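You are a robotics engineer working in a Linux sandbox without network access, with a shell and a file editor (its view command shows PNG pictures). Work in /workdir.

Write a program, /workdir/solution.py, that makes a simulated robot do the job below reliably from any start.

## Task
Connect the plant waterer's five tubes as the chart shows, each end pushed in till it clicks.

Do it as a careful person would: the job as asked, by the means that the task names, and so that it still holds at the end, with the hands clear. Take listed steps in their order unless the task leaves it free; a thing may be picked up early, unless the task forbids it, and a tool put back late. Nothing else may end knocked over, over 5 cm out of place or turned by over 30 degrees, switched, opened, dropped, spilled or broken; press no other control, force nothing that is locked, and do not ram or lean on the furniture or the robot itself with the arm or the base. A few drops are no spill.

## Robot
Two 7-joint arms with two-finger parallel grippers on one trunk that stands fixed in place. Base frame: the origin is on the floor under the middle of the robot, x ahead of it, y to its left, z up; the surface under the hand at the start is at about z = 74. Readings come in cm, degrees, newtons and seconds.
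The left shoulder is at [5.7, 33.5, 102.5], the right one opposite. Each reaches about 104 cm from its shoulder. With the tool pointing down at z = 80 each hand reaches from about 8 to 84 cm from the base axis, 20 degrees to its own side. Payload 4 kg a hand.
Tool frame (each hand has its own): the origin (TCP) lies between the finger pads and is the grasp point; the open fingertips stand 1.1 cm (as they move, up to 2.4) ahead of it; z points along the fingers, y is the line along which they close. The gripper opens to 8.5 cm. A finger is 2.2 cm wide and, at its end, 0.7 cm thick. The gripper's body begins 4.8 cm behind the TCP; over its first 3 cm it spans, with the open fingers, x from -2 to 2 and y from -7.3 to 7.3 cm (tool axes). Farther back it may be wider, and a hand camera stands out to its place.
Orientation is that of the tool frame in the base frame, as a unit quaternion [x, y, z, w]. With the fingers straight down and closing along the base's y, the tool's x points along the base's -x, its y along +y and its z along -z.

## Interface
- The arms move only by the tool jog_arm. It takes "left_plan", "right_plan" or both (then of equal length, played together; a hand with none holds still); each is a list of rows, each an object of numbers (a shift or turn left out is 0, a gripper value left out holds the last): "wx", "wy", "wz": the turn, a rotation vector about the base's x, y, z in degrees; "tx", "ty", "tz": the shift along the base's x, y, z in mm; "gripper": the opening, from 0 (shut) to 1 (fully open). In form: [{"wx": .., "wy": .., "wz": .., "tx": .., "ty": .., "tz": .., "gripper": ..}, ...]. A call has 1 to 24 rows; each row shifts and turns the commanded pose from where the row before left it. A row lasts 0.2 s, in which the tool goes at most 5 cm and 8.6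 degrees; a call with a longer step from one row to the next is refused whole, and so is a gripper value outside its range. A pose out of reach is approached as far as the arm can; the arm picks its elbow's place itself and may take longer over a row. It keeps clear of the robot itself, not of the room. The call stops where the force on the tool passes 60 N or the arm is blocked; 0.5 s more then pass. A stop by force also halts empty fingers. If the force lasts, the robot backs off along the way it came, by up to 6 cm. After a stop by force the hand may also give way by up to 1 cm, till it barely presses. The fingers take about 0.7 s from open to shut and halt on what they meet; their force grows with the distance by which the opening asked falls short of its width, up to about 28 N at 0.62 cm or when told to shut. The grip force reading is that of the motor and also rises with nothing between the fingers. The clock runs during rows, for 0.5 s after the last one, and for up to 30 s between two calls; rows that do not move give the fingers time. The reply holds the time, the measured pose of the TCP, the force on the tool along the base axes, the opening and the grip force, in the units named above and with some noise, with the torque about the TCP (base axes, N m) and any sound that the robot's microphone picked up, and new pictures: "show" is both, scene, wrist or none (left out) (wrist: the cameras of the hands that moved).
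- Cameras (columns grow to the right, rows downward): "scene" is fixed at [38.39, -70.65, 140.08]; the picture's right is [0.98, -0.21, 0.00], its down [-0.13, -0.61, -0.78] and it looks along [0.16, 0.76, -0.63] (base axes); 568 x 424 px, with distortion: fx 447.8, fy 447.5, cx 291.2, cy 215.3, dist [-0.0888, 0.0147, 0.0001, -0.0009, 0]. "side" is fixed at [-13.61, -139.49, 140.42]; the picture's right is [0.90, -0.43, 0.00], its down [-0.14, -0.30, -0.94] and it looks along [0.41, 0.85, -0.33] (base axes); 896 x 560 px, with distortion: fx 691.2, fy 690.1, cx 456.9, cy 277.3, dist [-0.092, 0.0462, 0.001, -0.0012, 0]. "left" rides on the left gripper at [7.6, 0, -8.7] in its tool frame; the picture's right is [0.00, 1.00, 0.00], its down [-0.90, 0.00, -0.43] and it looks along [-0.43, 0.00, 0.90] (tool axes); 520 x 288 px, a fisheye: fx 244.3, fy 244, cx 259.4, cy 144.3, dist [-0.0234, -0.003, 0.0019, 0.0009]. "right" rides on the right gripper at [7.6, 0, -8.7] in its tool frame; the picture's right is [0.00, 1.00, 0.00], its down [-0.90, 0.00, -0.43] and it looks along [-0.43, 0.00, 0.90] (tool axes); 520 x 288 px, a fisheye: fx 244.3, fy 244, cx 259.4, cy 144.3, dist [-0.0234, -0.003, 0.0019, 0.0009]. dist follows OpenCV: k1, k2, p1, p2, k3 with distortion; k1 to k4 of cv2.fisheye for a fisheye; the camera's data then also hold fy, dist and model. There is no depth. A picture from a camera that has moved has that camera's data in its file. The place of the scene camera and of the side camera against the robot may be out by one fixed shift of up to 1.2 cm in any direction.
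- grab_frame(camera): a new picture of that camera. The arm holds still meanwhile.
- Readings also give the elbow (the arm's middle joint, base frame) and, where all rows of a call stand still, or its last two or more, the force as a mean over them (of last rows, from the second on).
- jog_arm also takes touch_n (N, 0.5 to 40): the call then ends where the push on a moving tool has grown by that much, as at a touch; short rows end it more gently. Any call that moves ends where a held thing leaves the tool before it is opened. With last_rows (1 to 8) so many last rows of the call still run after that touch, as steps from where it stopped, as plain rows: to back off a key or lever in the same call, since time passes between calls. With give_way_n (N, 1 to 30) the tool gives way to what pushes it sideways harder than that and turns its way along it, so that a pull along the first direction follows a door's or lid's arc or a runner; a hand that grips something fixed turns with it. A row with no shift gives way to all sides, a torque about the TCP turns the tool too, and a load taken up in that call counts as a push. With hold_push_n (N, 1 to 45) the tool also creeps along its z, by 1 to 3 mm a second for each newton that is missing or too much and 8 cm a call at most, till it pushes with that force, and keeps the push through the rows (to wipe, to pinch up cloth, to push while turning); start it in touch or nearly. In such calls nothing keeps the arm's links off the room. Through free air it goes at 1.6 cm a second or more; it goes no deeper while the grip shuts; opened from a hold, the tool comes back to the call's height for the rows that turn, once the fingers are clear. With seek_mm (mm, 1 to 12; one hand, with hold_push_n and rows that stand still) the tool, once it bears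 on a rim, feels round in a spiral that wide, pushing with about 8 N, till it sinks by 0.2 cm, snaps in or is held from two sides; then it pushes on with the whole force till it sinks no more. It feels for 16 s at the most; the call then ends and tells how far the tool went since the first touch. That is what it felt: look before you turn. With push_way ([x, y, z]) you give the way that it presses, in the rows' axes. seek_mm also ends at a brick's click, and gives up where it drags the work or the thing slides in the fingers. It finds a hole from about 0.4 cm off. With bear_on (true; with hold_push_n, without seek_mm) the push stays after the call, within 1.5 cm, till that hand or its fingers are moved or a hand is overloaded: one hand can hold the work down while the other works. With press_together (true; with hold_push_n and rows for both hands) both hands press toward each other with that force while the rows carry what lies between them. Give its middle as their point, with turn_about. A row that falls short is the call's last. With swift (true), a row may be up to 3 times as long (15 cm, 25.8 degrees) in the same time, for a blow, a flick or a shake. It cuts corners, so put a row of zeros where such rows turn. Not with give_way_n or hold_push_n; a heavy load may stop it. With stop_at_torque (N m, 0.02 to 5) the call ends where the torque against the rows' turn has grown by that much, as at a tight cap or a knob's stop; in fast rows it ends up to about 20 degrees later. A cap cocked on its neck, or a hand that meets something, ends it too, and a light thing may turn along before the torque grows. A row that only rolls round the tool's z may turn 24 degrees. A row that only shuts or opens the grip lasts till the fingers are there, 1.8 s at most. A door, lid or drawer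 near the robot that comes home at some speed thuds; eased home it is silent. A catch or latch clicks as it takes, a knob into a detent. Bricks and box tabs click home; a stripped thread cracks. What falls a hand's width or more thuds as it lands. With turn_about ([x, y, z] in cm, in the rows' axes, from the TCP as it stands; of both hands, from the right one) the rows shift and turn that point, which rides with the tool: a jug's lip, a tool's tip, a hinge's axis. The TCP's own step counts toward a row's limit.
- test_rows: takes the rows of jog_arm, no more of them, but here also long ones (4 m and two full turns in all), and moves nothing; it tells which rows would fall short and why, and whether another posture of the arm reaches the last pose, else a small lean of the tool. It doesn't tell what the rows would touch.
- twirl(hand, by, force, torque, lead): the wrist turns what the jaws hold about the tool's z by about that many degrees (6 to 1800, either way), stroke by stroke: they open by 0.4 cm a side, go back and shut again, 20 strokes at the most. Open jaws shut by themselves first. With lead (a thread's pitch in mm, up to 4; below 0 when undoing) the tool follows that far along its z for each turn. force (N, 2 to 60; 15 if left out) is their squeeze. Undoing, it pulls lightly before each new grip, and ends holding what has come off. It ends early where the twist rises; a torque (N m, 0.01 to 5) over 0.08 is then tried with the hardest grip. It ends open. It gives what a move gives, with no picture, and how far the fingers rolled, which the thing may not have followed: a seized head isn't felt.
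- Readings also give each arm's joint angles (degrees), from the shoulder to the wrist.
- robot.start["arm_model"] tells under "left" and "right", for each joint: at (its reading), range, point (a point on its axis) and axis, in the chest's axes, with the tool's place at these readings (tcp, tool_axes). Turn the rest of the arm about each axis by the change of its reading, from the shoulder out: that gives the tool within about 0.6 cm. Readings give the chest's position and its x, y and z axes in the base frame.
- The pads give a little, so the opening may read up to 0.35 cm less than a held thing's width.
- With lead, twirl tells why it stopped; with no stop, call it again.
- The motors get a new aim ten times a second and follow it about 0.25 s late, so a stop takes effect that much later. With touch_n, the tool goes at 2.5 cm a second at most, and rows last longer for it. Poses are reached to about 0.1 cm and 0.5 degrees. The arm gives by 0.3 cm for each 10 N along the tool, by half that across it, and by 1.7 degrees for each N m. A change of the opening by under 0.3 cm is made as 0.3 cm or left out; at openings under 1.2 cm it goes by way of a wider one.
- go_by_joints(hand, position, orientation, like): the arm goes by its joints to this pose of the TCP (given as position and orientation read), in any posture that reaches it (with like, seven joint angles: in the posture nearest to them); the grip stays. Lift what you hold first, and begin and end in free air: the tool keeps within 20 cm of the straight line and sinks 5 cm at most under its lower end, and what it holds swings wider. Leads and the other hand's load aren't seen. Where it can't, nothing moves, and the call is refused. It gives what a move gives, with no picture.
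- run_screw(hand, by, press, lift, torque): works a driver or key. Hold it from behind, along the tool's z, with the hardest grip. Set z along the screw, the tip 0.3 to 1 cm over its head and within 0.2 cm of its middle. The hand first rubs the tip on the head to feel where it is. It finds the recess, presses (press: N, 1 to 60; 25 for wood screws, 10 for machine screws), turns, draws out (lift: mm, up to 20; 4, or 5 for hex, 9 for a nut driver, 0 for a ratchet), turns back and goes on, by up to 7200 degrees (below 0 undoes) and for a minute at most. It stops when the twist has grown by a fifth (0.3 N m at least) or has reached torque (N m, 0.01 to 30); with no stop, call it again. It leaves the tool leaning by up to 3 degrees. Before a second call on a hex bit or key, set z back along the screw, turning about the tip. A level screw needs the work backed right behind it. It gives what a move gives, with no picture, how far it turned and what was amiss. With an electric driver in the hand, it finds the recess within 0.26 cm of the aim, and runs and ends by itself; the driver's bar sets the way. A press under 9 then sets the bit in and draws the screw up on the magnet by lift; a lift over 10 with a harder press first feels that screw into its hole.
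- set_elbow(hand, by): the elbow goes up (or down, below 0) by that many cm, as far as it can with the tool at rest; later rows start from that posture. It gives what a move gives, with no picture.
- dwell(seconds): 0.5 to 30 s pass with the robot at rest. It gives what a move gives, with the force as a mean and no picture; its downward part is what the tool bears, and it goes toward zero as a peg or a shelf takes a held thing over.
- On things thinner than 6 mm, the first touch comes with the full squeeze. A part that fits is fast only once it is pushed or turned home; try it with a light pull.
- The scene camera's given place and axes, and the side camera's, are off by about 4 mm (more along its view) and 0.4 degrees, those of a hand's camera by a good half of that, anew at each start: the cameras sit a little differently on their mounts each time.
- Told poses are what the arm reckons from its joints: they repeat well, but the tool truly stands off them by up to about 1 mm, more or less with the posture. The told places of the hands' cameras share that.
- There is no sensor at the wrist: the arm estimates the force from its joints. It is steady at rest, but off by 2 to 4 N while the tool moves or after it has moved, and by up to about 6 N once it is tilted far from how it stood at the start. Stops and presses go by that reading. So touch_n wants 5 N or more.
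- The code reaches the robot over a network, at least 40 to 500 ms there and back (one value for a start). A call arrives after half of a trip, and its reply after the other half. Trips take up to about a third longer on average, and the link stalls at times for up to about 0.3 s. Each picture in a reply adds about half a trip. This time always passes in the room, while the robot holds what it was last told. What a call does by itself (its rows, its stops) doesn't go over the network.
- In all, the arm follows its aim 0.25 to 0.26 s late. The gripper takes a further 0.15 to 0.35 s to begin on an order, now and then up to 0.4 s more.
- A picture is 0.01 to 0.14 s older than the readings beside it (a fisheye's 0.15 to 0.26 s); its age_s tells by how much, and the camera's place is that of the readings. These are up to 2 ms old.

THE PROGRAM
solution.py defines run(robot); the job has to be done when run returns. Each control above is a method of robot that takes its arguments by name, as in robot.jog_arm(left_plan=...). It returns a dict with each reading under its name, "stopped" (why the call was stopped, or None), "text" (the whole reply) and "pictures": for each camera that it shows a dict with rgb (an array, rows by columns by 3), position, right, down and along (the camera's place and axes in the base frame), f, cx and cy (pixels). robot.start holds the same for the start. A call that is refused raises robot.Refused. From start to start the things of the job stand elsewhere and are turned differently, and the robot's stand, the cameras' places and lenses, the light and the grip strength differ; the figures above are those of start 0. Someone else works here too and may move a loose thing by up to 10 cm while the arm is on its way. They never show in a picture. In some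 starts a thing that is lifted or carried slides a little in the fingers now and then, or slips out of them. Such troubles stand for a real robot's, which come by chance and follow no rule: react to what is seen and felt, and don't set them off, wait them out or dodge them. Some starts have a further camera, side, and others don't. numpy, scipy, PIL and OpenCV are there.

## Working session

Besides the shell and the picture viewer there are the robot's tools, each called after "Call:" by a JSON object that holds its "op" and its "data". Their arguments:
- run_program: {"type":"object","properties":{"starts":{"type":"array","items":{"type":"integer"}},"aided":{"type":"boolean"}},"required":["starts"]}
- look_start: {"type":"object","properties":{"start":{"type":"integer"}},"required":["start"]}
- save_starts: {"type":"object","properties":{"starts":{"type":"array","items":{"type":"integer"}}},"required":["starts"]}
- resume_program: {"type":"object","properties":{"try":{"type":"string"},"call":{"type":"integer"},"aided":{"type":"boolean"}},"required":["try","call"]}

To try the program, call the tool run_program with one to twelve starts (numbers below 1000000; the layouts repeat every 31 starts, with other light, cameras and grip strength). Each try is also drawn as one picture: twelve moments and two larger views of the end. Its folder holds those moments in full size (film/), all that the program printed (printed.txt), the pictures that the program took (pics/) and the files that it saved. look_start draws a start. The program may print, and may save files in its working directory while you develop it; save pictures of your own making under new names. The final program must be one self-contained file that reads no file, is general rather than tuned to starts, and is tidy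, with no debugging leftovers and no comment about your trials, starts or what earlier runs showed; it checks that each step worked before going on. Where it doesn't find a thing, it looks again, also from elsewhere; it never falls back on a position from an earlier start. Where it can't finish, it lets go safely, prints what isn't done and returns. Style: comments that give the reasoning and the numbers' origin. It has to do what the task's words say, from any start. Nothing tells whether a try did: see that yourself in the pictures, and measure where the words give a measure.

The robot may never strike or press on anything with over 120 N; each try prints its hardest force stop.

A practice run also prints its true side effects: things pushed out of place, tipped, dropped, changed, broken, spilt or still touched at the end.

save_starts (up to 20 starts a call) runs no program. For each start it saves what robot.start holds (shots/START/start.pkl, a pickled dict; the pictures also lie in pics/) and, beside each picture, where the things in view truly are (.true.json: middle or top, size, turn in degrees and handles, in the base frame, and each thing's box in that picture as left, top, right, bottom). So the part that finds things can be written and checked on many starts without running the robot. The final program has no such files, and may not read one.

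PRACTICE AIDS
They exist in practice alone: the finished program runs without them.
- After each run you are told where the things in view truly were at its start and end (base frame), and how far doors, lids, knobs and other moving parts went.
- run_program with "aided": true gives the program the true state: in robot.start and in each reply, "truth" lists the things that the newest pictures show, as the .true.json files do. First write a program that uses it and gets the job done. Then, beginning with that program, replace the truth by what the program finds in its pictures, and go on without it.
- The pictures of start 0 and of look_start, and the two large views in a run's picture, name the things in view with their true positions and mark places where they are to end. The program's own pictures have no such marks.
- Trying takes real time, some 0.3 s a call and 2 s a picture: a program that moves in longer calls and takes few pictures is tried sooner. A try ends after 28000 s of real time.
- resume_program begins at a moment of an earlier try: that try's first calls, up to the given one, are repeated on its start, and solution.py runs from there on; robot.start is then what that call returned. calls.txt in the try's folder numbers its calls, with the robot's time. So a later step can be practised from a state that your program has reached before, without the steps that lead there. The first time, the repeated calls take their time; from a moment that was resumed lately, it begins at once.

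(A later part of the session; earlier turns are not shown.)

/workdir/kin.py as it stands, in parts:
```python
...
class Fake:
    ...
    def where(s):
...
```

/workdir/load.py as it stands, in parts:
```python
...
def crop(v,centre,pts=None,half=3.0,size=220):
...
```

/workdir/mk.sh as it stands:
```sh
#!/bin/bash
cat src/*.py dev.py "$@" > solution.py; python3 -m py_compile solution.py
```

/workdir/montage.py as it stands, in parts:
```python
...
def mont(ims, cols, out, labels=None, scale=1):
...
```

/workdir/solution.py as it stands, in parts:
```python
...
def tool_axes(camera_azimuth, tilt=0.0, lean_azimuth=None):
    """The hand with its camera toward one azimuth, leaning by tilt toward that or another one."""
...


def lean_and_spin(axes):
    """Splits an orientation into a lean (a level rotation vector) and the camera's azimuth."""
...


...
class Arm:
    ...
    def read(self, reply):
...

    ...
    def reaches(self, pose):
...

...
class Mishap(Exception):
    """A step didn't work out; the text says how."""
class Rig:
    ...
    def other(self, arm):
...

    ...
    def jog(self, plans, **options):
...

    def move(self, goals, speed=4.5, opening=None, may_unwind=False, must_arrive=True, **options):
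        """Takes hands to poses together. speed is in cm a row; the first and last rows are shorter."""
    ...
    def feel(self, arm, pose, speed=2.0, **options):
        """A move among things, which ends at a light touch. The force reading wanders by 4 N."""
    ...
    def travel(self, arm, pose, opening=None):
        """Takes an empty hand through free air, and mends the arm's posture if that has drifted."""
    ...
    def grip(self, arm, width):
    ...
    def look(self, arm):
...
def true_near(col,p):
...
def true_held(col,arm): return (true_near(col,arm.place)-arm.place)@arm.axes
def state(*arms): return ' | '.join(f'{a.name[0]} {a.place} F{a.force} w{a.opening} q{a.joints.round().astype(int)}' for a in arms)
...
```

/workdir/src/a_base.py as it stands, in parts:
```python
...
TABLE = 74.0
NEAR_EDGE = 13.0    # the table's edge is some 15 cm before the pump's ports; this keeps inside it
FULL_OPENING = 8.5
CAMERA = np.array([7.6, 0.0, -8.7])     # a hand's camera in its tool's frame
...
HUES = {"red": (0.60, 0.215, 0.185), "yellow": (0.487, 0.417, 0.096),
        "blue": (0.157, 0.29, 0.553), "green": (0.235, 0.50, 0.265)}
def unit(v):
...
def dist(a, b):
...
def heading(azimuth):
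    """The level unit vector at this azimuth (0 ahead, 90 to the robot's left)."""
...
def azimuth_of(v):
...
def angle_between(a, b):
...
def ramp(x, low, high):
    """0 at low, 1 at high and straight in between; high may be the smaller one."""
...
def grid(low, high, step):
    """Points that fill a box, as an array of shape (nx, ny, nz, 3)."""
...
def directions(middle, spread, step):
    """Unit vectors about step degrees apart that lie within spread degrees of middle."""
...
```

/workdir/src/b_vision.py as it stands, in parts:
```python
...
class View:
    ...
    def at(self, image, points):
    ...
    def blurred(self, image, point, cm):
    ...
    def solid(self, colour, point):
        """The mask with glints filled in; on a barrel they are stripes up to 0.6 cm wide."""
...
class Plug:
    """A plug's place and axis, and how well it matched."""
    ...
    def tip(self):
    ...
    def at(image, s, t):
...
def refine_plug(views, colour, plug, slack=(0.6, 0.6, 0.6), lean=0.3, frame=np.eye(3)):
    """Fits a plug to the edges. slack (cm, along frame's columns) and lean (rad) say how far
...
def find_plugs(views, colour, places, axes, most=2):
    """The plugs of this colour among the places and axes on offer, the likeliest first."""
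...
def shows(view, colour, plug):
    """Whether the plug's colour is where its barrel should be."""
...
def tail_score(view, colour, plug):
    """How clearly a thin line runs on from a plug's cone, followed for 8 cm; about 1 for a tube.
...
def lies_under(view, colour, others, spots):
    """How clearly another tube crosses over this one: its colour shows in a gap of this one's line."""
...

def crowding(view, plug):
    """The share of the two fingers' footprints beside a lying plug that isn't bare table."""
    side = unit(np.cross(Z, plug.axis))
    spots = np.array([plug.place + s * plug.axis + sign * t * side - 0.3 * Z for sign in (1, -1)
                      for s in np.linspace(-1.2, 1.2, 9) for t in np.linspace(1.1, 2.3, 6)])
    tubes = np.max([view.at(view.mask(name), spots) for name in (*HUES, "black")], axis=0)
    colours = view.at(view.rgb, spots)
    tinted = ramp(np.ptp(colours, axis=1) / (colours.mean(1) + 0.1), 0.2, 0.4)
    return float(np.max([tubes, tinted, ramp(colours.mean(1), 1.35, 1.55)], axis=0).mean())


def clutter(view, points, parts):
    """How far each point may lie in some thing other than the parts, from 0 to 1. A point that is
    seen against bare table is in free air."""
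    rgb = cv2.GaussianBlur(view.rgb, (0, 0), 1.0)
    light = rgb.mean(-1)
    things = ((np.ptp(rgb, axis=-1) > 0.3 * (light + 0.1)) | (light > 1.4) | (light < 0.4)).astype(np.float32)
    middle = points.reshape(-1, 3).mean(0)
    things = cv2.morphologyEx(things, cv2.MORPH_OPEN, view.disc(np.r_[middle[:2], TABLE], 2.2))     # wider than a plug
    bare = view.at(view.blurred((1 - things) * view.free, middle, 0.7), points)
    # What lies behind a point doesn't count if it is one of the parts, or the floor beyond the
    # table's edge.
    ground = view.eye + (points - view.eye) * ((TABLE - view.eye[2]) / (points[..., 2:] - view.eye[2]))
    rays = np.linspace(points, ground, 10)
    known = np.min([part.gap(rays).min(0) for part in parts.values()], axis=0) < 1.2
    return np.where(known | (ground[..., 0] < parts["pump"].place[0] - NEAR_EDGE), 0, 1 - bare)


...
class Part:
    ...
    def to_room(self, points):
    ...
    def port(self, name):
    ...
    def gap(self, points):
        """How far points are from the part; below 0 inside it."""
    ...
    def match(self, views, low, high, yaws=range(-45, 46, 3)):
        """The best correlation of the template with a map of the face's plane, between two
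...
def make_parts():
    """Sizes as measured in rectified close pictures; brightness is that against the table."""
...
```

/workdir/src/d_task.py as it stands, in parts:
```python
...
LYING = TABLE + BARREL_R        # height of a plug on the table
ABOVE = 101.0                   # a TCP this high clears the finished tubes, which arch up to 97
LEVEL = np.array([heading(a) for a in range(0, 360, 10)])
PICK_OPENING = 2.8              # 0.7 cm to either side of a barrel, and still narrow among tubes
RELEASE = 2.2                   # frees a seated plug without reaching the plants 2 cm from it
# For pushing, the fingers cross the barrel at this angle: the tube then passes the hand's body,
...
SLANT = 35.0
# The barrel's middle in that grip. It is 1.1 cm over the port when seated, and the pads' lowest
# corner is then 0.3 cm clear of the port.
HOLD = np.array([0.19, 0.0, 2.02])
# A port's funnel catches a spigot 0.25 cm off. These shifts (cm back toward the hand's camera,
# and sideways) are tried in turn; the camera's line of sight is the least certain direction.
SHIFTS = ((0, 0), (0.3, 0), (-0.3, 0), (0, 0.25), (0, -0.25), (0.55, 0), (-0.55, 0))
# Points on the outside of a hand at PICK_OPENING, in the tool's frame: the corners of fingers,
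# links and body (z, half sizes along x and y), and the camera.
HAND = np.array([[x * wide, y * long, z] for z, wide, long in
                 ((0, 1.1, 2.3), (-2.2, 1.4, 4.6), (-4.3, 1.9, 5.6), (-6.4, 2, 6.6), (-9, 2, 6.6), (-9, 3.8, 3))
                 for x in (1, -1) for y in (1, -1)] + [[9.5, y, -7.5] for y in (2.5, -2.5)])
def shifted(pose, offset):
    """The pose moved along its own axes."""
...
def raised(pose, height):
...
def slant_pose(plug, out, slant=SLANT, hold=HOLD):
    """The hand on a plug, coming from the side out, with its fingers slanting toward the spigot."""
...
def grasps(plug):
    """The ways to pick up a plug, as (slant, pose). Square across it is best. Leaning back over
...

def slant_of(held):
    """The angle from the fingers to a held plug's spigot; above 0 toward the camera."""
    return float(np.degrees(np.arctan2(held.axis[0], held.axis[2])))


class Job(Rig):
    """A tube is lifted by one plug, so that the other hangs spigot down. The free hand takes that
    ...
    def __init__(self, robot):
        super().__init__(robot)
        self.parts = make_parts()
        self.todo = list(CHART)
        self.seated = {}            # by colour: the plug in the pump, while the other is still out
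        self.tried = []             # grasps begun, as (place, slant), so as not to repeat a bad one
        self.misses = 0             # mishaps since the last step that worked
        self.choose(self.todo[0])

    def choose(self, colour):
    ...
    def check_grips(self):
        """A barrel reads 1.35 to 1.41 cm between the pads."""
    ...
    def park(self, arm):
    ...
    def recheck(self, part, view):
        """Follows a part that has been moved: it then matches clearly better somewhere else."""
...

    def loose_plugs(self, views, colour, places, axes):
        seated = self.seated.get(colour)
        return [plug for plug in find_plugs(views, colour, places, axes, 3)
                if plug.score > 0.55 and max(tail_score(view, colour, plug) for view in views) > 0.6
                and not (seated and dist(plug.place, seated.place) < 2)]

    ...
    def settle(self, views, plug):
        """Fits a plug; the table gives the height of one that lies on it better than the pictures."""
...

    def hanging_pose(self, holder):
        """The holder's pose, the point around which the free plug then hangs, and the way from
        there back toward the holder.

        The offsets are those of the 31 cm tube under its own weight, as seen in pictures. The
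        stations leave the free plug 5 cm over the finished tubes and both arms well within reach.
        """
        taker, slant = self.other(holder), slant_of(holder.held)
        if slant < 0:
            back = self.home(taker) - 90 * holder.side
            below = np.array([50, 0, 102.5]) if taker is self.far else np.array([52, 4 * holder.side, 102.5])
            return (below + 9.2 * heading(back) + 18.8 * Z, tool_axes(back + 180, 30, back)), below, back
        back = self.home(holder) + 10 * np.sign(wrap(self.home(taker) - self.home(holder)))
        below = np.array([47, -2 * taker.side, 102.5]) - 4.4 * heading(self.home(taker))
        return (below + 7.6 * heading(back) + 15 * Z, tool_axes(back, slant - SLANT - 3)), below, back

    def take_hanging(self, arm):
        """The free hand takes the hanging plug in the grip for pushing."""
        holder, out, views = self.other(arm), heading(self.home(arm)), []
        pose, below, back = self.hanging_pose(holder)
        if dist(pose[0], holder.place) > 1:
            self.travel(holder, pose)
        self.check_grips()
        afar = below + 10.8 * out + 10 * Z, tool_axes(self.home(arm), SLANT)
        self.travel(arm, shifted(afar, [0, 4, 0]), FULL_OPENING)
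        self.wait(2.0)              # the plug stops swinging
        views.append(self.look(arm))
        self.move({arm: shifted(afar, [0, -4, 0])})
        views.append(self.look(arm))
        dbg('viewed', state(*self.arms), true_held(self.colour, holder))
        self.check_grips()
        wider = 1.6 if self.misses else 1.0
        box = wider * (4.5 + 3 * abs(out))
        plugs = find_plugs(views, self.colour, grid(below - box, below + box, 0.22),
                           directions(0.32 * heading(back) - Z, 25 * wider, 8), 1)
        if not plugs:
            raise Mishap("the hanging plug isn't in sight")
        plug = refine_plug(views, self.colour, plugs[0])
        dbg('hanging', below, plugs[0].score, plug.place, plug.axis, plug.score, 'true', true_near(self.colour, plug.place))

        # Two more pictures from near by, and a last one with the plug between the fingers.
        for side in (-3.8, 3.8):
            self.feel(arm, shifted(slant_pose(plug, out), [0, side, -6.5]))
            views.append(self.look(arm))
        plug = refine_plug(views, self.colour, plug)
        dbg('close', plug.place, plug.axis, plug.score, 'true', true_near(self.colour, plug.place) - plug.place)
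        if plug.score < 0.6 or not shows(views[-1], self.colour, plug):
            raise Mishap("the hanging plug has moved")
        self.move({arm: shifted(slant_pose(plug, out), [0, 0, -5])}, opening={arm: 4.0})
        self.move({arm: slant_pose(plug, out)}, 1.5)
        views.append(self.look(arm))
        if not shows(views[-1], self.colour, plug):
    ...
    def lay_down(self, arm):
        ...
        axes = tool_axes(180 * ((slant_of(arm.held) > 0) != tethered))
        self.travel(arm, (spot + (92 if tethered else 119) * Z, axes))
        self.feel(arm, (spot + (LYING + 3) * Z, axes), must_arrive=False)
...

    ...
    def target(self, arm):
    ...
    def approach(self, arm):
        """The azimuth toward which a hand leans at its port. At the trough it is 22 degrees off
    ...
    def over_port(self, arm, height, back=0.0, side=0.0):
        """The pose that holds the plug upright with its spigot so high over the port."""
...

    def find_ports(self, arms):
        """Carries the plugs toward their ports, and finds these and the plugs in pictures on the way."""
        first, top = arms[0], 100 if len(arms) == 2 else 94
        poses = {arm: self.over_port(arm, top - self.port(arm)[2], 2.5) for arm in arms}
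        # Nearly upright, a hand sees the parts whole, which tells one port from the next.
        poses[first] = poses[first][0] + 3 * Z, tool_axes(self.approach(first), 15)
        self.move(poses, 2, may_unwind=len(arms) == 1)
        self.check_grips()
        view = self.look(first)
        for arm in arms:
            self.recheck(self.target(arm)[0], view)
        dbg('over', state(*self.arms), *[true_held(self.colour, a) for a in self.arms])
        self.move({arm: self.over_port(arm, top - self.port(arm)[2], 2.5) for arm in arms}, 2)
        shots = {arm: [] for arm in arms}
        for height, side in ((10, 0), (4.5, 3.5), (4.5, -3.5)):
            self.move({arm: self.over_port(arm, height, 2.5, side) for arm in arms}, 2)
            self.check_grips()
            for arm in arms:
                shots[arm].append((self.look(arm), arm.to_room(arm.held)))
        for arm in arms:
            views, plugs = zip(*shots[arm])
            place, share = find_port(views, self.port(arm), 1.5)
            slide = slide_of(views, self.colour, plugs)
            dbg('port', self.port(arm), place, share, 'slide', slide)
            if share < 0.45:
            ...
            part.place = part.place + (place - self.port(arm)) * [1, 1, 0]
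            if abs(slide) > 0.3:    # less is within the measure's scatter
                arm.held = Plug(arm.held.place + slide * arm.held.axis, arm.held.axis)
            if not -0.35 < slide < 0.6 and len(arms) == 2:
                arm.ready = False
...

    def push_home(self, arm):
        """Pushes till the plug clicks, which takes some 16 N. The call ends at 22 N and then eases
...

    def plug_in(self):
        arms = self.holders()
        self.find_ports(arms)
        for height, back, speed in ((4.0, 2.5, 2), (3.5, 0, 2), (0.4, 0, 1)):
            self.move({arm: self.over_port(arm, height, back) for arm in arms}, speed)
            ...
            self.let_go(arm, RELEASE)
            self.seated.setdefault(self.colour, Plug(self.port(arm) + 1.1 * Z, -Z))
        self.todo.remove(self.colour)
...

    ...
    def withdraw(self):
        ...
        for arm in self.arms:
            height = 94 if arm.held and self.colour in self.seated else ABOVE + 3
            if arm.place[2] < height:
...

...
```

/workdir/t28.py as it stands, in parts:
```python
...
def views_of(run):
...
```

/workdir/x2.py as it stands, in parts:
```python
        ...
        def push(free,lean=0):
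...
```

```bash
cd /workdir && python3 - <<'E'
s=open('src/b_vision.py').read()
a=s.index('def crowding(view, plug):'); b=s.index('def clutter(')
s=s[:a]+'''def crowding(view, middle):
    """A picture of how thickly things of the tubes' colours lie about a point: about 0.95 on a
    barrel and 0.6 on a tube."""
    return view.blurred(np.max([view.solid(name, middle) for name in (*HUES, "black")], axis=0), middle, 0.3)


'''+s[b:]
s=s.replace('''    return np.where(known | (ground[..., 0] < parts["pump"].place[0] - NEAR_EDGE), 0, 1 - bare)''','''    return np.where(known | (ground[..., 0] < parts["pump"].place[0] - NEAR_EDGE + 4), 0, 1 - bare)''')
open('src/b_vision.py','w').write(s)
s=open('src/a_base.py').read()
s=s.replace("NEAR_EDGE = 13.0    # the table's edge is some 15 cm before the pump's ports; this keeps inside it","NEAR_EDGE = 17.0    # the table's edge is about this far before the pump's ports")
open('src/a_base.py','w').write(s)

s=open('src/d_task.py').read()
def sub(old,new):
    global s
    assert s.count(old)==1,(s.count(old),old)
    s=s.replace(old,new)
def between(a,b,new):
    global s
    i=s.index(a); j=s.index(b,i)
    s=s[:i]+new+s[j:]

sub('''RELEASE = 2.2 ''','''# Where the fingers may come down, in cm along a plug, and their opening. With another plug close
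# beside it, they come down narrowly where there is room and then slide up to the barrel.
ENTRIES = [(0.0, PICK_OPENING)] + [(along, 1.9) for along in (0.0, 1.2, -1.2, 2.4, -2.4, 3.6, -3.6)]
TETHERED = 92.0                 # no higher goes a TCP with a tube that is fast in the light pump
RELEASE = 2.2 ''')
between("# The barrel's middle in that grip.","# Points on the outside of a hand",'''# The barrel's middle in that grip. It is 1.1 cm over the port when seated, and the pads' lowest
# corner is then 0.4 cm clear of the port.
HOLD = np.array([0.25, 0.0, 2.1])
# A port's funnel catches a spigot 0.25 cm off. These shifts (cm back toward the hand's camera,
# and sideways) are tried in turn; the camera's line of sight is the least certain direction.
# They centre on 0.12 back, as the plug creeps that far ahead when the slanting hand presses.
SHIFTS = ((0.12, 0), (0.4, 0), (-0.15, 0), (0.12, 0.25), (0.12, -0.25), (0.65, 0), (-0.4, 0))
''')
sub('''def slant_of(held):''','''def footprint(pose, opening, plug):
    """Where the fingers stand low enough to meet a barrel that lies beside this plug."""
    finger = grid([-1.1, opening / 2 + 0.15, 0], [1.1, opening / 2 + 0.7, 2.37], (0.44, 0.27, 0.59)).reshape(-1, 3)
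    points = pose[0] + np.r_[finger, finger * [1, -1, 1]] @ pose[1].T
    return points[points[:, 2] < plug.place[2] + 0.8] * [1, 1, 0] + plug.place[2] * Z


def slant_of(held):''')
sub('''        self.tried = []             # grasps begun, as (place, slant), so as not to repeat a bad one
''','''        self.tried = []             # grasps begun, as (place, slant, entry), so as not to repeat a bad one
        self.ghosts = []            # places where a closer look showed no plug to pick up
''')
between("    def loose_plugs(","    def hanging_pose(",'''    def settle(self, views, colour, plug):
        """Fits a plug; the table gives the height of one that lies on it better than the pictures."""
        fitted = refine_plug(views, colour, plug)
        if fitted.place[2] < LYING + 0.3:
            fitted = refine_plug(views, colour, Plug([*fitted.place[:2], LYING], fitted.axis), (0.6, 0.6, 0.03))
        return fitted

    def loose_plugs(self, views, colour, places, axes):
        """Over 0.8 of a plug's outline meets an edge, and under 0.7 for a tube's bend or a shadow."""
        plugs = [self.settle(views, colour, plug) for plug in find_plugs(views, colour, places, axes, 4)
                 if plug.score > 0.55 and max(tail_score(view, colour, plug) for view in views) > 0.55]
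        barred = self.ghosts + ([self.seated[colour]] if colour in self.seated else [])
        return [plug for plug in plugs if plug.score > 0.72 and all(dist(plug.place, spot) > 2 for spot in barred)]

    def next_tube(self):
        """Looks over the table for the next tube, and gives one of its plugs. A tube that lies
        on others goes before them."""
        first = self.right if self.todo[0] in ("red", "yellow") else self.left
        colours = [self.colour] if self.colour in self.seated and self.colour in self.todo else self.todo
        pump, views = self.parts["pump"].place * [1, 1, 0], {first: [], self.other(first): []}

        def room(arm, top, step):
            return grid(pump + [-NEAR_EDGE, 22 * arm.side - 24, LYING], pump + [22, 22 * arm.side + 24, top], step)

        # From 42 cm up, and leaning a little, a camera sees whole tubes up to the table's edge.
        axes = tool_axes(180, -10)
        for x, y in ((-10, 22), (-3, 13)):
            for arm in views:
                self.park(self.other(arm))
                self.travel(arm, (pump + [x, y * arm.side, TABLE + 42] - axes @ CAMERA, axes), FULL_OPENING)
                views[arm].append(view := self.look(arm))
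                places = room(arm, LYING, 0.15).reshape(-1, 3)
                found = {c: plugs[0] for c in colours if (plugs := self.loose_plugs([view], c, places, LEVEL))}
                under = {c: lies_under(view, c, [o for o in found if o != c], places - 0.3 * Z) for c in found}
                dbg('found', {c: (found[c].place[:2], round(found[c].score, 2), round(under[c], 2)) for c in found})
                if found:
                    self.choose(min(found, key=lambda c: max(under[c], 0.45)))
                    return found[self.colour]
        # None lies flat on the table, so each hand's two pictures are searched in depth.
        for arm in views:
            for colour in colours:
                for plug in self.loose_plugs(views[arm], colour, room(arm, 88, 0.3), directions(-Z, 125, 15)):
                    self.choose(colour)
                    return plug
        self.ghosts = []
        raise Mishap("no loose plug is in sight")

    # ------------------------------------------------------------------------ taking

    def best_grasp(self, arm, views, plugs):
        """The plug, pose and entry that leave the hand most room. In the costs, 1 is about as bad
        as a finger on a tube, or as one corner of the hand in some thing."""
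        options = []
        for plug in plugs:
            crowds = [crowding(view, plug.place) for view in views]
            # Where a tube crosses itself, the spigot of its lower strand is raised; lifting that
            # one would hook the other.
            own = 2 * max(0.9 - plug.score, 0) + 8 * np.clip(plug.axis[2], 0, 0.15)
            for slant, (place, axes) in grasps(plug):
                lean = angle_between(-Z, axes[:, 2])
                # A tube that is fast in the pump can't hang, so its grip has to do for the push.
                if lean > 50 or self.colour in self.seated and slant > 45:
                    continue
                places = place + np.outer([along for along, _ in ENTRIES], plug.axis * [1, 1, 0])
                hands = places[:, None] + HAND @ axes.T
                bumps = (np.min([clutter(view, hands, self.parts) for view in views], axis=0)
                         + sum(ramp(part.gap(hands), 1.3, -1.3) for part in self.parts.values())).sum(1)
                for entry, start, bump in zip(ENTRIES, places, np.maximum(bumps, bumps[0])):
                    spots = footprint((start, axes), entry[1], plug)
                    crowd = np.mean([view.at(image, spots) for view, image in zip(views, crowds)], axis=0).max()
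                    again = sum((s == slant) + (e == entry) for spot, s, e in self.tried if dist(spot, plug.place) < 1.5)
                    cost = own + 0.02 * lean + bump + 5 * crowd ** 3 + 0.2 * abs(entry[0]) + again
                    options.append((cost + 0.3 * (entry != ENTRIES[0]), plug, slant, (place, axes), entry))
        options.sort(key=lambda option: option[0])
        dbg('grasps', [(o[1].place[:2].round(), o[2], o[4], round(float(o[0]), 1)) for o in options[:5]])
        for _, plug, slant, pose, entry in options[:12]:
            if arm.reaches(shifted(pose, [0, 0, -7])):
                self.tried.append((plug.place, slant, entry))
                return plug, pose, entry
        return None

    def pick_up(self, seen):
        tethered = self.colour in self.seated
        arm = self.far if tethered else self.left if seen.place[1] > self.parts["pump"].place[1] else self.right
        self.park(self.other(arm))
        views = []
        for side in (5, -5):
            over = raised((seen.place, tool_axes(azimuth_of(-seen.axis))), ABOVE)
            self.travel(arm, shifted(over, [0, side, 0]), PICK_OPENING)
            views.append(self.look(arm))
        axes = directions(Z, 180, 11)
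        axes = axes[abs(np.arcsin(axes[:, 2]) - np.arcsin(seen.axis[2])) < 0.5]
        places = grid(np.maximum(seen.place - [7, 7, 1.5], [0, -99, LYING - 0.4]), seen.place + [7, 7, 1.6], 0.2)
        grasp = self.best_grasp(arm, views, self.loose_plugs(views, self.colour, places, axes))
        if not grasp:
            self.ghosts.append(seen.place)
            raise Mishap("no plug lies there within reach")
        plug, (place, axes), (along, opening) = grasp
        held = Plug((plug.place - place) @ axes, plug.axis @ axes)

        # A last look from near by tells that the plug is still there, and places it better.
        near = shifted((place + along * plug.axis * [1, 1, 0], axes), [0, 0, -7])
        self.travel(arm, raised(near, ABOVE), opening)
        self.feel(arm, near)
        views.append(self.look(arm))
        if not shows(views[-1], self.colour, plug):
            raise Mishap("the plug is no longer there")
        closer = self.settle(views, self.colour, plug)
        dbg('near', along, opening, plug.place, closer.place, closer.axis, closer.score, 'true', true_near(self.colour, plug.place))
        place = place + closer.place - plug.place
        self.feel(arm, (place + along * closer.axis * [1, 1, 0], axes), 1.0)
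        if along:
            self.feel(arm, (place, axes), 1.0)
        self.grip(arm, 0)
        arm.held, arm.ready = held, tethered
        dbg('picked', state(arm), held.place, true_held(self.colour, arm))
        self.check_grips()
        if tethered:
            self.move({arm: raised(arm.pose, max(TETHERED, arm.place[2] + 2))}, 2)
        else:
            self.draw_out(arm)
        self.check_grips()

    def draw_out(self, arm):
        """Takes the tube up. Tubes that lie on it slide off toward its loop, so it is first drawn
        away from the table's edge, and from the things that stand 30 cm or more beside the pump."""
        self.move({arm: raised(arm.pose, arm.place[2] + 8)}, 2)
        ahead, aside = (arm.place - self.parts["pump"].place)[:2] * [1, arm.side]
        way = np.array([np.clip((-2 if aside > 17 else -8) - ahead, 0, 8), -arm.side * np.clip(aside - 20, 0, 8), 0])
        for place in arm.place + np.outer([1, 0.5], way):
            if min(part.gap(place + HAND @ arm.axes.T).min() for part in self.parts.values()) > 2:
                self.feel(arm, (place, arm.axes), must_arrive=False)
                break
        self.move({arm: raised(arm.pose, ABOVE + 2)}, 2)
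        # High enough for the free plug to pass over the parts, and out of the other hand's way.
        spin = lean_and_spin(arm.axes)[1]
        self.travel(arm, (np.array([46, 21 * arm.side, 119.0]), tool_axes(spin, 10, 100 * arm.side)))

''')
between('''        plugs = find_plugs(views, self.colour, grid(below - box''','''        self.move({arm: shifted(slant_pose(plug, out), [0, 0, -5])}''','''        plug = self.hanging_plug(views, grid(below - box, below + box, 0.22),
                                 directions(0.32 * heading(back) - Z, 25 * wider, 8))
        dbg('hanging', below, plug.place, plug.axis, plug.score, 'true', true_near(self.colour, plug.place))

        # It may still creep, so two pictures from near by count alone, with a last one from
        # between the fingers.
        views = []
        for side in (-3.8, 3.8):
            self.feel(arm, shifted(slant_pose(plug, out), [0, side, -6.5]))
            views.append(self.look(arm))
        plug = self.hanging_plug(views, grid(plug.place - 1.5, plug.place + 1.5, 0.15), directions(plug.axis, 12, 5))
        dbg('close', plug.place, plug.axis, plug.score, 'true', true_near(self.colour, plug.place) - plug.place)
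''')
sub('''    def take_hanging(self, arm):''','''    def hanging_plug(self, views, places, axes):
        for plug in find_plugs(views, self.colour, places, axes):
            plug = refine_plug(views, self.colour, plug)
            dbg('fit', plug.score)
            if plug.score > 0.65:
                return plug
        raise Mishap("the hanging plug isn't in sight")

    def take_hanging(self, arm):''')
sub("spot + (92 if tethered else 119) * Z","spot + (TETHERED if tethered else 119) * Z")
between("    def find_ports(","        for arm in arms:\n            views, plugs = zip",'''    def find_ports(self, arms):
        """Carries the plugs toward their ports, and finds these and the plugs in pictures on the way."""
        def high():
            return {arm: self.over_port(arm, 100 - self.port(arm)[2], 2.5) for arm in arms}

        # Nearly upright, or else from where it is parked, the pump's hand sees the parts whole,
        # which tells one port from the next.
        both, poses = len(arms) == 2, high()
        if both:
            self.move({**poses, self.near: (poses[self.near][0] + 3 * Z, tool_axes(self.approach(self.near), 15))}, 2)
            self.check_grips()
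        view = self.look(self.near)
        for arm in arms:
            self.recheck(self.target(arm)[0], view)
        dbg('over', state(*self.arms), *[true_held(self.colour, a) for a in self.arms])
        if both:
            self.move(high(), 2)
        shots = {arm: [] for arm in arms}
        for height, side in ((10 if both else 5.5, 0), (4.5, 3.5), (4.5, -3.5)):
            self.move({arm: self.over_port(arm, height, 2.5, side) for arm in arms}, 2, may_unwind=not both)
            self.check_grips()
            for arm in arms:
                shots[arm].append((self.look(arm), arm.to_room(arm.held)))
''')
sub("            if abs(slide) > 0.3: ","            if abs(slide) > 0.22:")
sub("if not -0.35 < slide < 0.6 and len(arms) == 2:","if both and not -0.3 < slide < 0.6:")
between("    def push_home(","    def plug_in(",'''    def push(self, arm, free_rows, lean):
        """One push, which ends at 22 N and then eases off; a plug clicks at some 16 N. Gives how
        deep the spigot then is in the port.

        Pressed straight down, the arm's give also pushes away from the shoulder, with 0.38 of the
        force. The rows in touch lean inward by as much, or the plug would be cocked.
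        """
        inward = unit((arm.points[1] - arm.place) * [1, 1, 0])
        step = 1.6 * (0.38 * inward + lean * heading(self.approach(arm)) - Z)
        rows = [{"tz": -1.5}] * free_rows + [dict(zip(("tx", "ty", "tz"), map(float, step)))] * 20
        self.jog({arm: rows}, touch_n=22)
        return self.port(arm)[2] - arm.to_room(arm.held).tip[2]

    def push_home(self, arm):
        """Pushes till the plug clicks. One that bears on the rim is lifted a little and shifted;
        one that jams in the mouth is rocked back and forth."""
        clicks = self.clicks
        for back, side in SHIFTS:
            if (back, side) != SHIFTS[0]:
                self.move({arm: raised(arm.pose, self.over_port(arm, 0.35)[0][2])}, 0.5, must_arrive=False)
                self.move({arm: self.over_port(arm, 0.35, back, side)}, 0.5, must_arrive=False)
            for free_rows, lean in ((4, 0), (0, 0.5), (0, -0.5)):
                depth = self.push(arm, free_rows, lean)
                dbg('pushed', arm.name, (back, side, lean), arm.to_room(arm.held).tip - self.port(arm), arm.force, arm.opening, self.clicks - clicks, true_held(self.colour, arm))
                if self.clicks > clicks:
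                    return
                self.check_grips()
                if depth < 0.3:
                    break
        arm.ready = self.colour in self.seated      # if it can, it takes the plug anew
        raise Mishap("the plug didn't click")

''')
sub("((4.0, 2.5, 2), (3.5, 0, 2), (0.4, 0, 1))","((4.0, 2.5, 2), (3.5, 0, 2), (0.35, SHIFTS[0][0], 1))")
sub("self.seated.setdefault(self.colour, Plug(self.port(arm) + 1.1 * Z, -Z))","self.seated.setdefault(self.colour, self.port(arm) + 1.1 * Z)")
sub("# by colour: the plug in the pump, while the other is still out","# by colour: the place of its plug in the pump")
sub("height = 94 if arm.held and self.colour in self.seated","height = TETHERED if arm.held and self.colour in self.seated")
open('src/d_task.py','w').write(s)
E
./mk.sh; grep -n "topmost\|crowding" solution.py
cat > t46.py <<'E'
# best_grasp offline: t46.py RUN:call:colour ...
from t28 import *
def dbg(*a): print(*a)
ims=[];L=[]
for a in sys.argv[1:]:
    run,j,col=a.split(':'); j=int(j); log,txt,V=views_of(run)
    class R: start=log[0][2]
    job=Job(R); job.choose(col)
    for n,p in job.parts.items():
        m=re.search(n+r' \S+ \[(.*?)\] (\S+)',txt); p.place=np.array(m.group(1).split(),float); p.yaw=float(m.group(2))
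    vs=[V[i]() for i in sorted(V) if i<=j][-2:]; c=np.r_[((vs[0].pose[0]+vs[1].pose[0])/2)[:2],LYING]
    axes=directions(Z,180,11); axes=axes[abs(np.arcsin(axes[:,2]))<0.5]
    import load; load.dbg=dbg
    t0=time.time(); P=job.loose_plugs(vs,col,grid(np.maximum(c-[7,7,1.5],[0,-99,LYING-0.4]),c+[7,7,1.6],0.2),axes); print(a,[(p.place,p.axis,p.score) for p in P])
    for k in range(3):
        plug,(pl,ax),(al,op)=job.best_grasp(job.left if vs[0].hand=='left' else job.right,vs,P)
        ims.append(crop(vs[0],c,footprint((pl+al*plug.axis*[1,1,0],ax),op,plug),half=7,size=330)); L.append(f'{run[4:]} {k}')
    print(time.time()-t0)
mont(ims,3,'tmp/a.png',L,1)
E
python3 t46.py 017_start100:19:red 017_start118:19:red 017_start96:446:blue 017_start98:339:green 017_start121:18:red | cut -c1-260
```

```text
396:def crowding(view, middle):
1032:            crowds = [crowding(view, plug.place) for view in views]
017_start100:19:red [(array([43.7 , -6.58, 74.69]), array([ 0.88, -0.47, -0.01]), 0.96875), (array([44.15, -4.02, 74.7 ]), array([0.99, 0.09, 0.13]), 0.953125)]
grasps [(array([44., -7.]), 90, (1.2, 1.9), 1.0), (array([44., -7.]), 90, (2.4, 1.9), 1.2), (array([44., -7.]), 90, (3.6, 1.9), 1.5), (array([44., -7.]), 55, (2.4, 1.9), 2.3), (array([44., -7.]), 55, (1.2, 1.9), 2.3)]
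grasps [(array([44., -7.]), 90, (2.4, 1.9), 2.2), (array([44., -7.]), 55, (2.4, 1.9), 2.3), (array([44., -7.]), 55, (3.6, 1.9), 2.3), (array([44., -7.]), 90, (3.6, 1.9), 2.5), (array([44., -7.]), 45, (3.6, 1.9), 3.0)]
grasps [(array([44., -7.]), 55, (3.6, 1.9), 2.3), (array([44., -7.]), 45, (3.6, 1.9), 3.0), (array([44., -7.]), 55, (2.4, 1.9), 3.3), (array([44., -7.]), 55, (1.2, 1.9), 3.3), (array([44., -7.]), 90, (3.6, 1.9), 3.5)]
1.9607648849487305
017_start118:19:red [(array([ 46.6 , -13.84,  74.71]), array([ 0.73,  0.67, -0.09]), 0.96875), (array([ 47.48, -16.07,  74.71]), array([0.97, 0.23, 0.07]), 0.9375)]
grasps [(array([ 47., -14.]), 55, (1.2, 1.9), 1.2), (array([ 47., -14.]), 90, (1.2, 1.9), 1.2), (array([ 47., -14.]), 55, (2.4, 1.9), 1.4), (array([ 47., -16.]), 90, (2.4, 1.9), 1.5), (array([ 47., -16.]), 90, (1.2, 1.9), 1.5)]
grasps [(array([ 47., -16.]), 90, (2.4, 1.9), 1.5), (array([ 47., -16.]), 90, (1.2, 1.9), 1.5), (array([ 47., -14.]), 45, (2.4, 1.9), 1.6), (array([ 47., -14.]), 35, (2.4, 1.9), 1.8), (array([ 47., -14.]), 45, (3.6, 1.9), 1.8)]
grasps [(array([ 47., -14.]), 45, (2.4, 1.9), 1.6), (array([ 47., -14.]), 35, (2.4, 1.9), 1.8), (array([ 47., -14.]), 45, (3.6, 1.9), 1.8), (array([ 47., -14.]), 90, (2.4, 1.9), 2.0), (array([ 47., -14.]), 35, (3.6, 1.9), 2.0)]
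2.4246389865875244
017_start96:446:blue [(array([49.37, 30.32, 74.69]), array([ 0.97, -0.25, -0.02]), 1.0), (array([50.27, 31.95, 74.69]), array([ 0.89, -0.46, -0.06]), 1.0)]
grasps [(array([49., 30.]), 90, (3.6, 1.9), 3.3), (array([49., 30.]), 90, (-2.4, 1.9), 4.9), (array([49., 30.]), 90, (-3.6, 1.9), 5.1), (array([49., 30.]), 45, (-2.4, 1.9), 6.0), (array([50., 32.]), 90, (3.6, 1.9), 6.1)]
grasps [(array([49., 30.]), 90, (3.6, 1.9), 5.3), (array([49., 30.]), 90, (-2.4, 1.9), 5.9), (array([49., 30.]), 45, (-2.4, 1.9), 6.0), (array([49., 30.]), 90, (-3.6, 1.9), 6.1), (array([50., 32.]), 90, (3.6, 1.9), 6.1)]
grasps [(array([49., 30.]), 45, (-2.4, 1.9), 6.0), (array([50., 32.]), 90, (3.6, 1.9), 6.1), (array([49., 30.]), 45, (-3.6, 1.9), 6.1), (array([50., 32.]), 90, (2.4, 1.9), 6.4), (array([49., 30.]), 55, (-3.6, 1.9), 6.7)]
1.897773265838623
017_start98:339:green [(array([47.35, 14.2 , 74.7 ]), array([ 0.99,  0.15, -0.01]), 1.0), (array([47.27, 18.02, 74.7 ]), array([ 1.  ,  0.08, -0.03]), 1.0)]
grasps [(array([47., 14.]), 90, (0.0, 2.8), 0.4), (array([47., 18.]), 90, (1.2, 1.9), 0.9), (array([47., 18.]), 55, (2.4, 1.9), 1.4), (array([47., 18.]), 55, (1.2, 1.9), 1.5), (array([47., 14.]), 55, (0.0, 2.8), 1.5)]
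grasps [(array([47., 18.]), 90, (1.2, 1.9), 0.9), (array([47., 18.]), 55, (2.4, 1.9), 1.4), (array([47., 18.]), 55, (1.2, 1.9), 1.5), (array([47., 18.]), 90, (2.4, 1.9), 1.6), (array([47., 18.]), 45, (2.4, 1.9), 1.6)]
grasps [(array([47., 18.]), 55, (2.4, 1.9), 1.4), (array([47., 18.]), 45, (2.4, 1.9), 1.6), (array([47., 18.]), 55, (3.6, 1.9), 1.7), (array([47., 18.]), 45, (3.6, 1.9), 1.9), (array([47., 14.]), 55, (3.6, 1.9), 2.1)]
1.6320877075195312
017_start121:18:red [(array([ 43.62, -22.66,  74.71]), array([ 0.97, -0.24, -0.05]), 1.0), (array([ 43.64, -19.59,  74.71]), array([0.94, 0.35, 0.05]), 1.0)]
grasps [(array([ 44., -23.]), 90, (0.0, 1.9), 0.4), (array([ 44., -23.]), 90, (1.2, 1.9), 0.6), (array([ 44., -23.]), 90, (-1.2, 1.9), 0.7), (array([ 44., -20.]), 90, (0.0, 1.9), 0.8), (array([ 44., -23.]), 90, (2.4, 1.9), 0.8)]
grasps [(array([ 44., -20.]), 90, (0.0, 1.9), 0.8), (array([ 44., -20.]), 90, (1.2, 1.9), 1.1), (array([ 44., -20.]), 90, (-1.2, 1.9), 1.1), (array([ 44., -23.]), 55, (1.2, 1.9), 1.2), (array([ 44., -23.]), 55, (-1.2, 1.9), 1.3)]
grasps [(array([ 44., -23.]), 55, (1.2, 1.9), 1.2), (array([ 44., -23.]), 55, (-1.2, 1.9), 1.3), (array([ 44., -23.]), 45, (1.2, 1.9), 1.4), (array([ 44., -23.]), 55, (2.4, 1.9), 1.4), (array([ 44., -23.]), 90, (1.2, 1.9), 1.6)]
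2.3558547496795654
```

View /workdir/tmp/a.png

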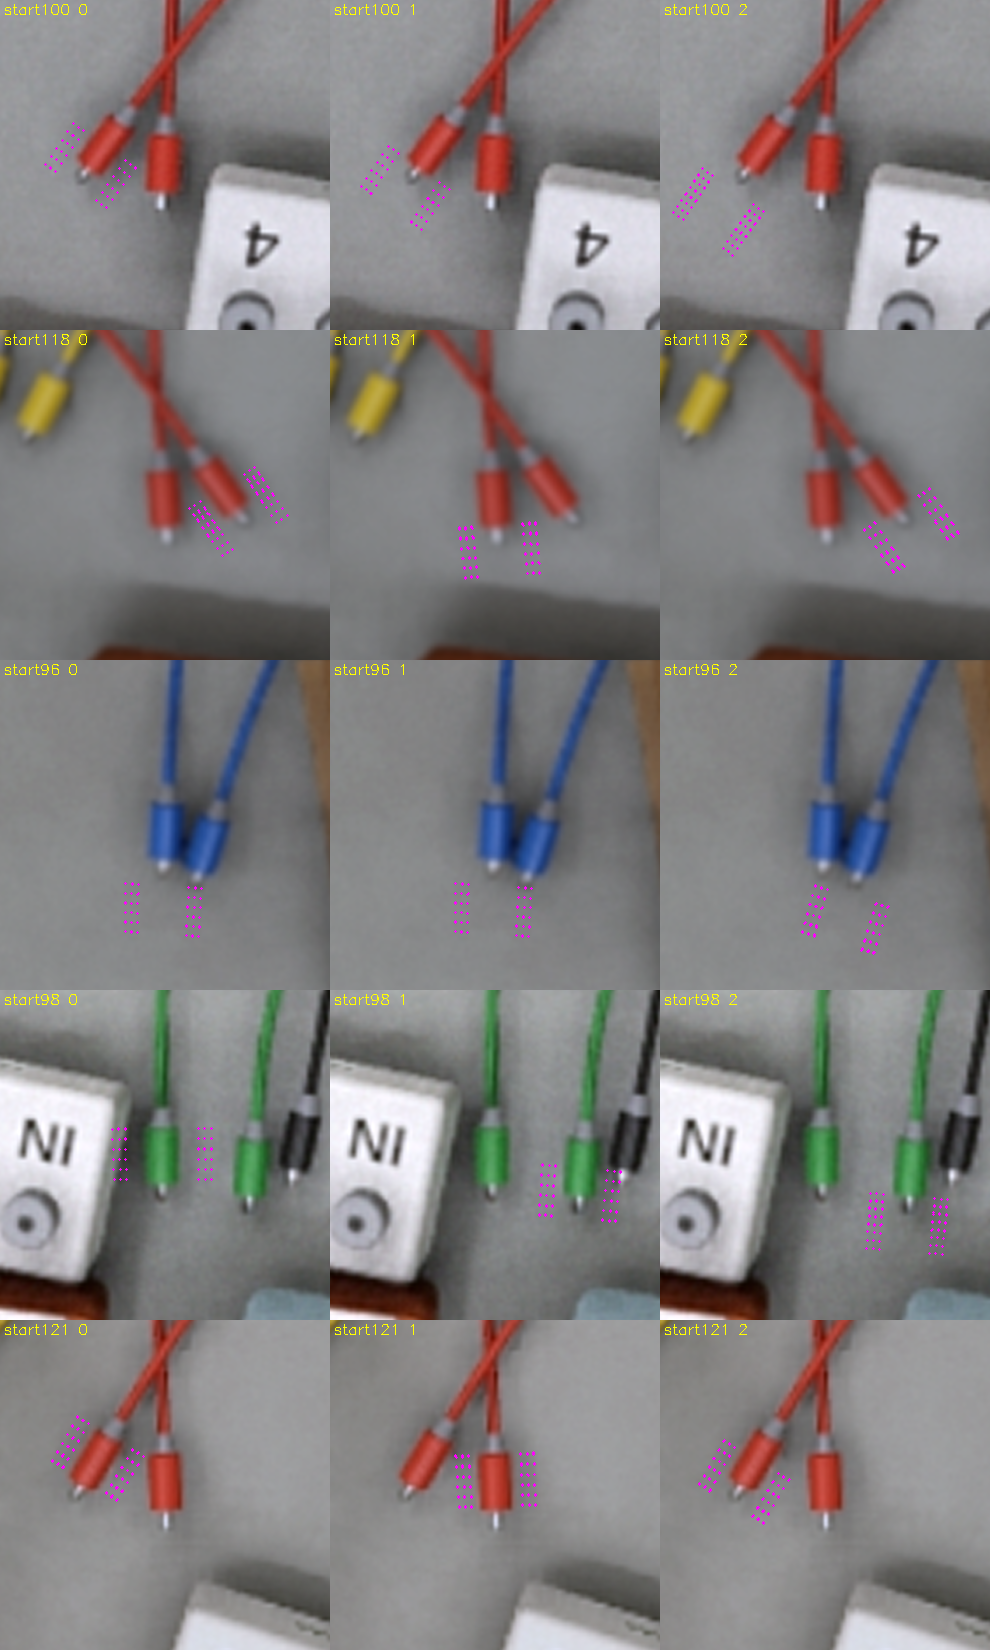

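```bash
cd /workdir && cat > t47.py <<'E'
from t28 import *
import os
for run in sorted(os.listdir('runs')):
    if not run.startswith(tuple(sys.argv[1:])): continue
    log,txt,V=views_of(run); parts=make_parts()
    for n,p in parts.items():
        m=re.search(n+r' \S+ \[(.*?)\] (\S+)',txt); p.place=np.array(m.group(1).split(),float); p.yaw=float(m.group(2))
    ks=[int(k) for k in re.findall(r'\[(\d+) \d+s\] found',txt)][:7] or sorted(V)[4:6]
    for k in ks:
        v=V[k](); o=[]
        for n,part in parts.items():
            spot=part.place[:2]
            there=part.match([v],spot-1.2,spot+1.2,part.yaw+np.array([-3,0,3]))[0]
            score,place,yaw=part.match([v],spot-12,spot+12)
            o.append(f'{n} {there:.2f}'+(f' -> {score:.2f} {(place-part.place)[:2]} {yaw-part.yaw}' if score>there+0.04 else ''))
        print(run[4:],k,v.hand[0],*o,sep=' | ')
E
time python3 t47.py 023 017_start98 017_start94 017_start97
```

```text
start94 | 18 | r | pump 0.76 | trough 0.52 -> 0.58 [-0.   8.2] -3.0 | tank 0.38 -> 0.50 [-3.9 -2.4] -3.0
start94 | 88 | r | pump 0.64 | trough 0.54 | tank 0.38 -> 0.52 [-3.6 -2.4] 3.0
start94 | 158 | l | pump 0.60 | trough 0.68 | tank 0.49
start94 | 230 | l | pump 0.57 | trough 0.66 | tank 0.49
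start94 | 301 | l | pump 0.57 | trough 0.66 | tank 0.50
start97 | 14 | r | pump 0.73 | trough 0.53 | tank 0.39
start97 | 84 | r | pump 0.61 | trough 0.57 | tank 0.40
start97 | 155 | l | pump 0.58 | trough 0.69 | tank 0.48
start97 | 227 | l | pump 0.56 | trough 0.69 | tank 0.51
start97 | 298 | l | pump 0.55 | trough 0.67 | tank 0.49
start98 | 14 | r | pump 0.71 | trough 0.39 -> 0.48 [-9.9 -4.7] 6.0 | tank 0.42 -> 0.48 [-0.   0.3] 36.0
start98 | 192 | r | pump 0.45 -> 0.69 [3.6 4.1] -6.0 | trough 0.44 | tank 0.44 -> 0.49 [-0.   0.3] 36.0
start98 | 262 | l | pump 0.29 -> 0.62 [3.9 5.3] -3.0 | trough 0.72 | tank 0.43
start98 | 334 | l | pump 0.27 -> 0.61 [3.9 5.3] -3.0 | trough 0.70 | tank 0.44
start98 | 349 | l | pump 0.27 -> 0.61 [3.9 5.3] -3.0 | trough 0.70 | tank 0.44
start98 | 366 | l | pump 0.27 -> 0.61 [3.9 5.3] -3.0 | trough 0.70 | tank 0.44
start98 | 381 | l | pump 0.27 -> 0.61 [3.9 5.3] -3.0 | trough 0.70 | tank 0.44
start103 | 12 | l | pump 0.68 | trough 0.05 -> 0.42 [-10.8   2.2] 3.0 | tank 0.73
start103 | 14 | r | pump 0.65 | trough 0.37 -> 0.43 [-10.2  -8.9] 0.0 | tank 0.61
start112 | 12 | l | pump 0.81 | trough 0.19 -> 0.46 [-8.4  8.8] -12.0 | tank 0.71
start112 | 14 | r | pump 0.77 | trough 0.44 | tank 0.16 -> 0.42 [-4.2 12.3] 27.0
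start118 | 12 | l | pump 0.79 | trough 0.05 -> 0.48 [-12.3  -2.6] -45.0 | tank 0.62
start118 | 14 | r | pump 0.80 | trough 0.39 -> 0.43 [ 0.3 -8. ] 0.0 | tank 0.40 -> 0.47 [-3.9 -0.9] 9.0
start17 | 12 | l | pump 0.67 | trough 0.34 -> 0.38 [-9.   8.8] 3.0 | tank 0.65
start17 | 14 | r | pump 0.79 | trough 0.28 -> 0.38 [-10.8 -11.6] -9.0 | tank 0.56 -> 0.60 [-0.   0.9] 51.0
start18 | 11 | l | pump 0.78 | trough 0.13 -> 0.43 [-9.9  2.2] 15.0 | tank 0.65
start18 | 13 | r | pump 0.79 | trough 0.31 -> 0.46 [-10.8   6.4] 9.0 | tank 0.39 -> 0.47 [-3.   0.3] 27.0
start20 | 12 | l | pump 0.75 | trough 0.15 -> 0.42 [-8.1  6.7] -9.0 | tank 0.63
start20 | 14 | r | pump 0.73 | trough 0.38 -> 0.44 [-9.9 -2.3] 0.0 | tank 0.23 -> 0.44 [-3.9 11.4] 69.0
start21 | 12 | l | pump 0.75 | trough 0.16 -> 0.44 [-10.2   1.9] -3.0 | tank 0.67
start21 | 14 | r | pump 0.75 | trough 0.33 -> 0.44 [-0.6 -8.3] -3.0 | tank 0.21 -> 0.45 [-3.6  0.9] 33.0
start22 | 12 | l | pump 0.74 | trough 0.16 -> 0.42 [-8.1  9.1] -12.0 | tank 0.64
start22 | 14 | r | pump 0.78 | trough 0.41 -> 0.45 [-0.3 -8.3] 0.0 | tank 0.00 -> 0.36 [-7.5 12.3] 15.0
real	0m8.450s
user	0m8.478s
sys	0m0.144s
```

```bash
cd /workdir && grep -h recheck runs/01[5-7]*/printed.txt | python3 -c "
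import sys,re,numpy as np
R=[]
for l in sys.stdin:
    m=re.search(r'recheck (\S+) (\S+) \[(.*?)\] (\S+)',l); R.append([float(m.group(1)),float(m.group(2)),*map(float,m.group(3).split()[:2]),float(m.group(4))])
R=np.array(R); np.set_printoptions(suppress=True); print(len(R),np.percentile(R[:,0],[0,5,25,50,100])); print(R[(R[:,1]>R[:,0]+0.0)|(R[:,0]<0.5)])"
```

```text
119 [0.48  0.568 0.66  0.69  0.84 ]
[[ 0.57  0.58  0.6  -0.    6.  ]
 [ 0.48  0.65  3.6   4.1  -3.  ]]
```

```bash
cd /workdir && python3 - <<'E'
s=open('src/d_task.py').read()
old='''                views[arm].append(view := self.look(arm))
'''
assert old in s
s=s.replace(old,old+'''                self.recheck(self.parts["pump"], view)
''')
open('src/d_task.py','w').write(s)
E
./mk.sh
```

```text
(no output)
```

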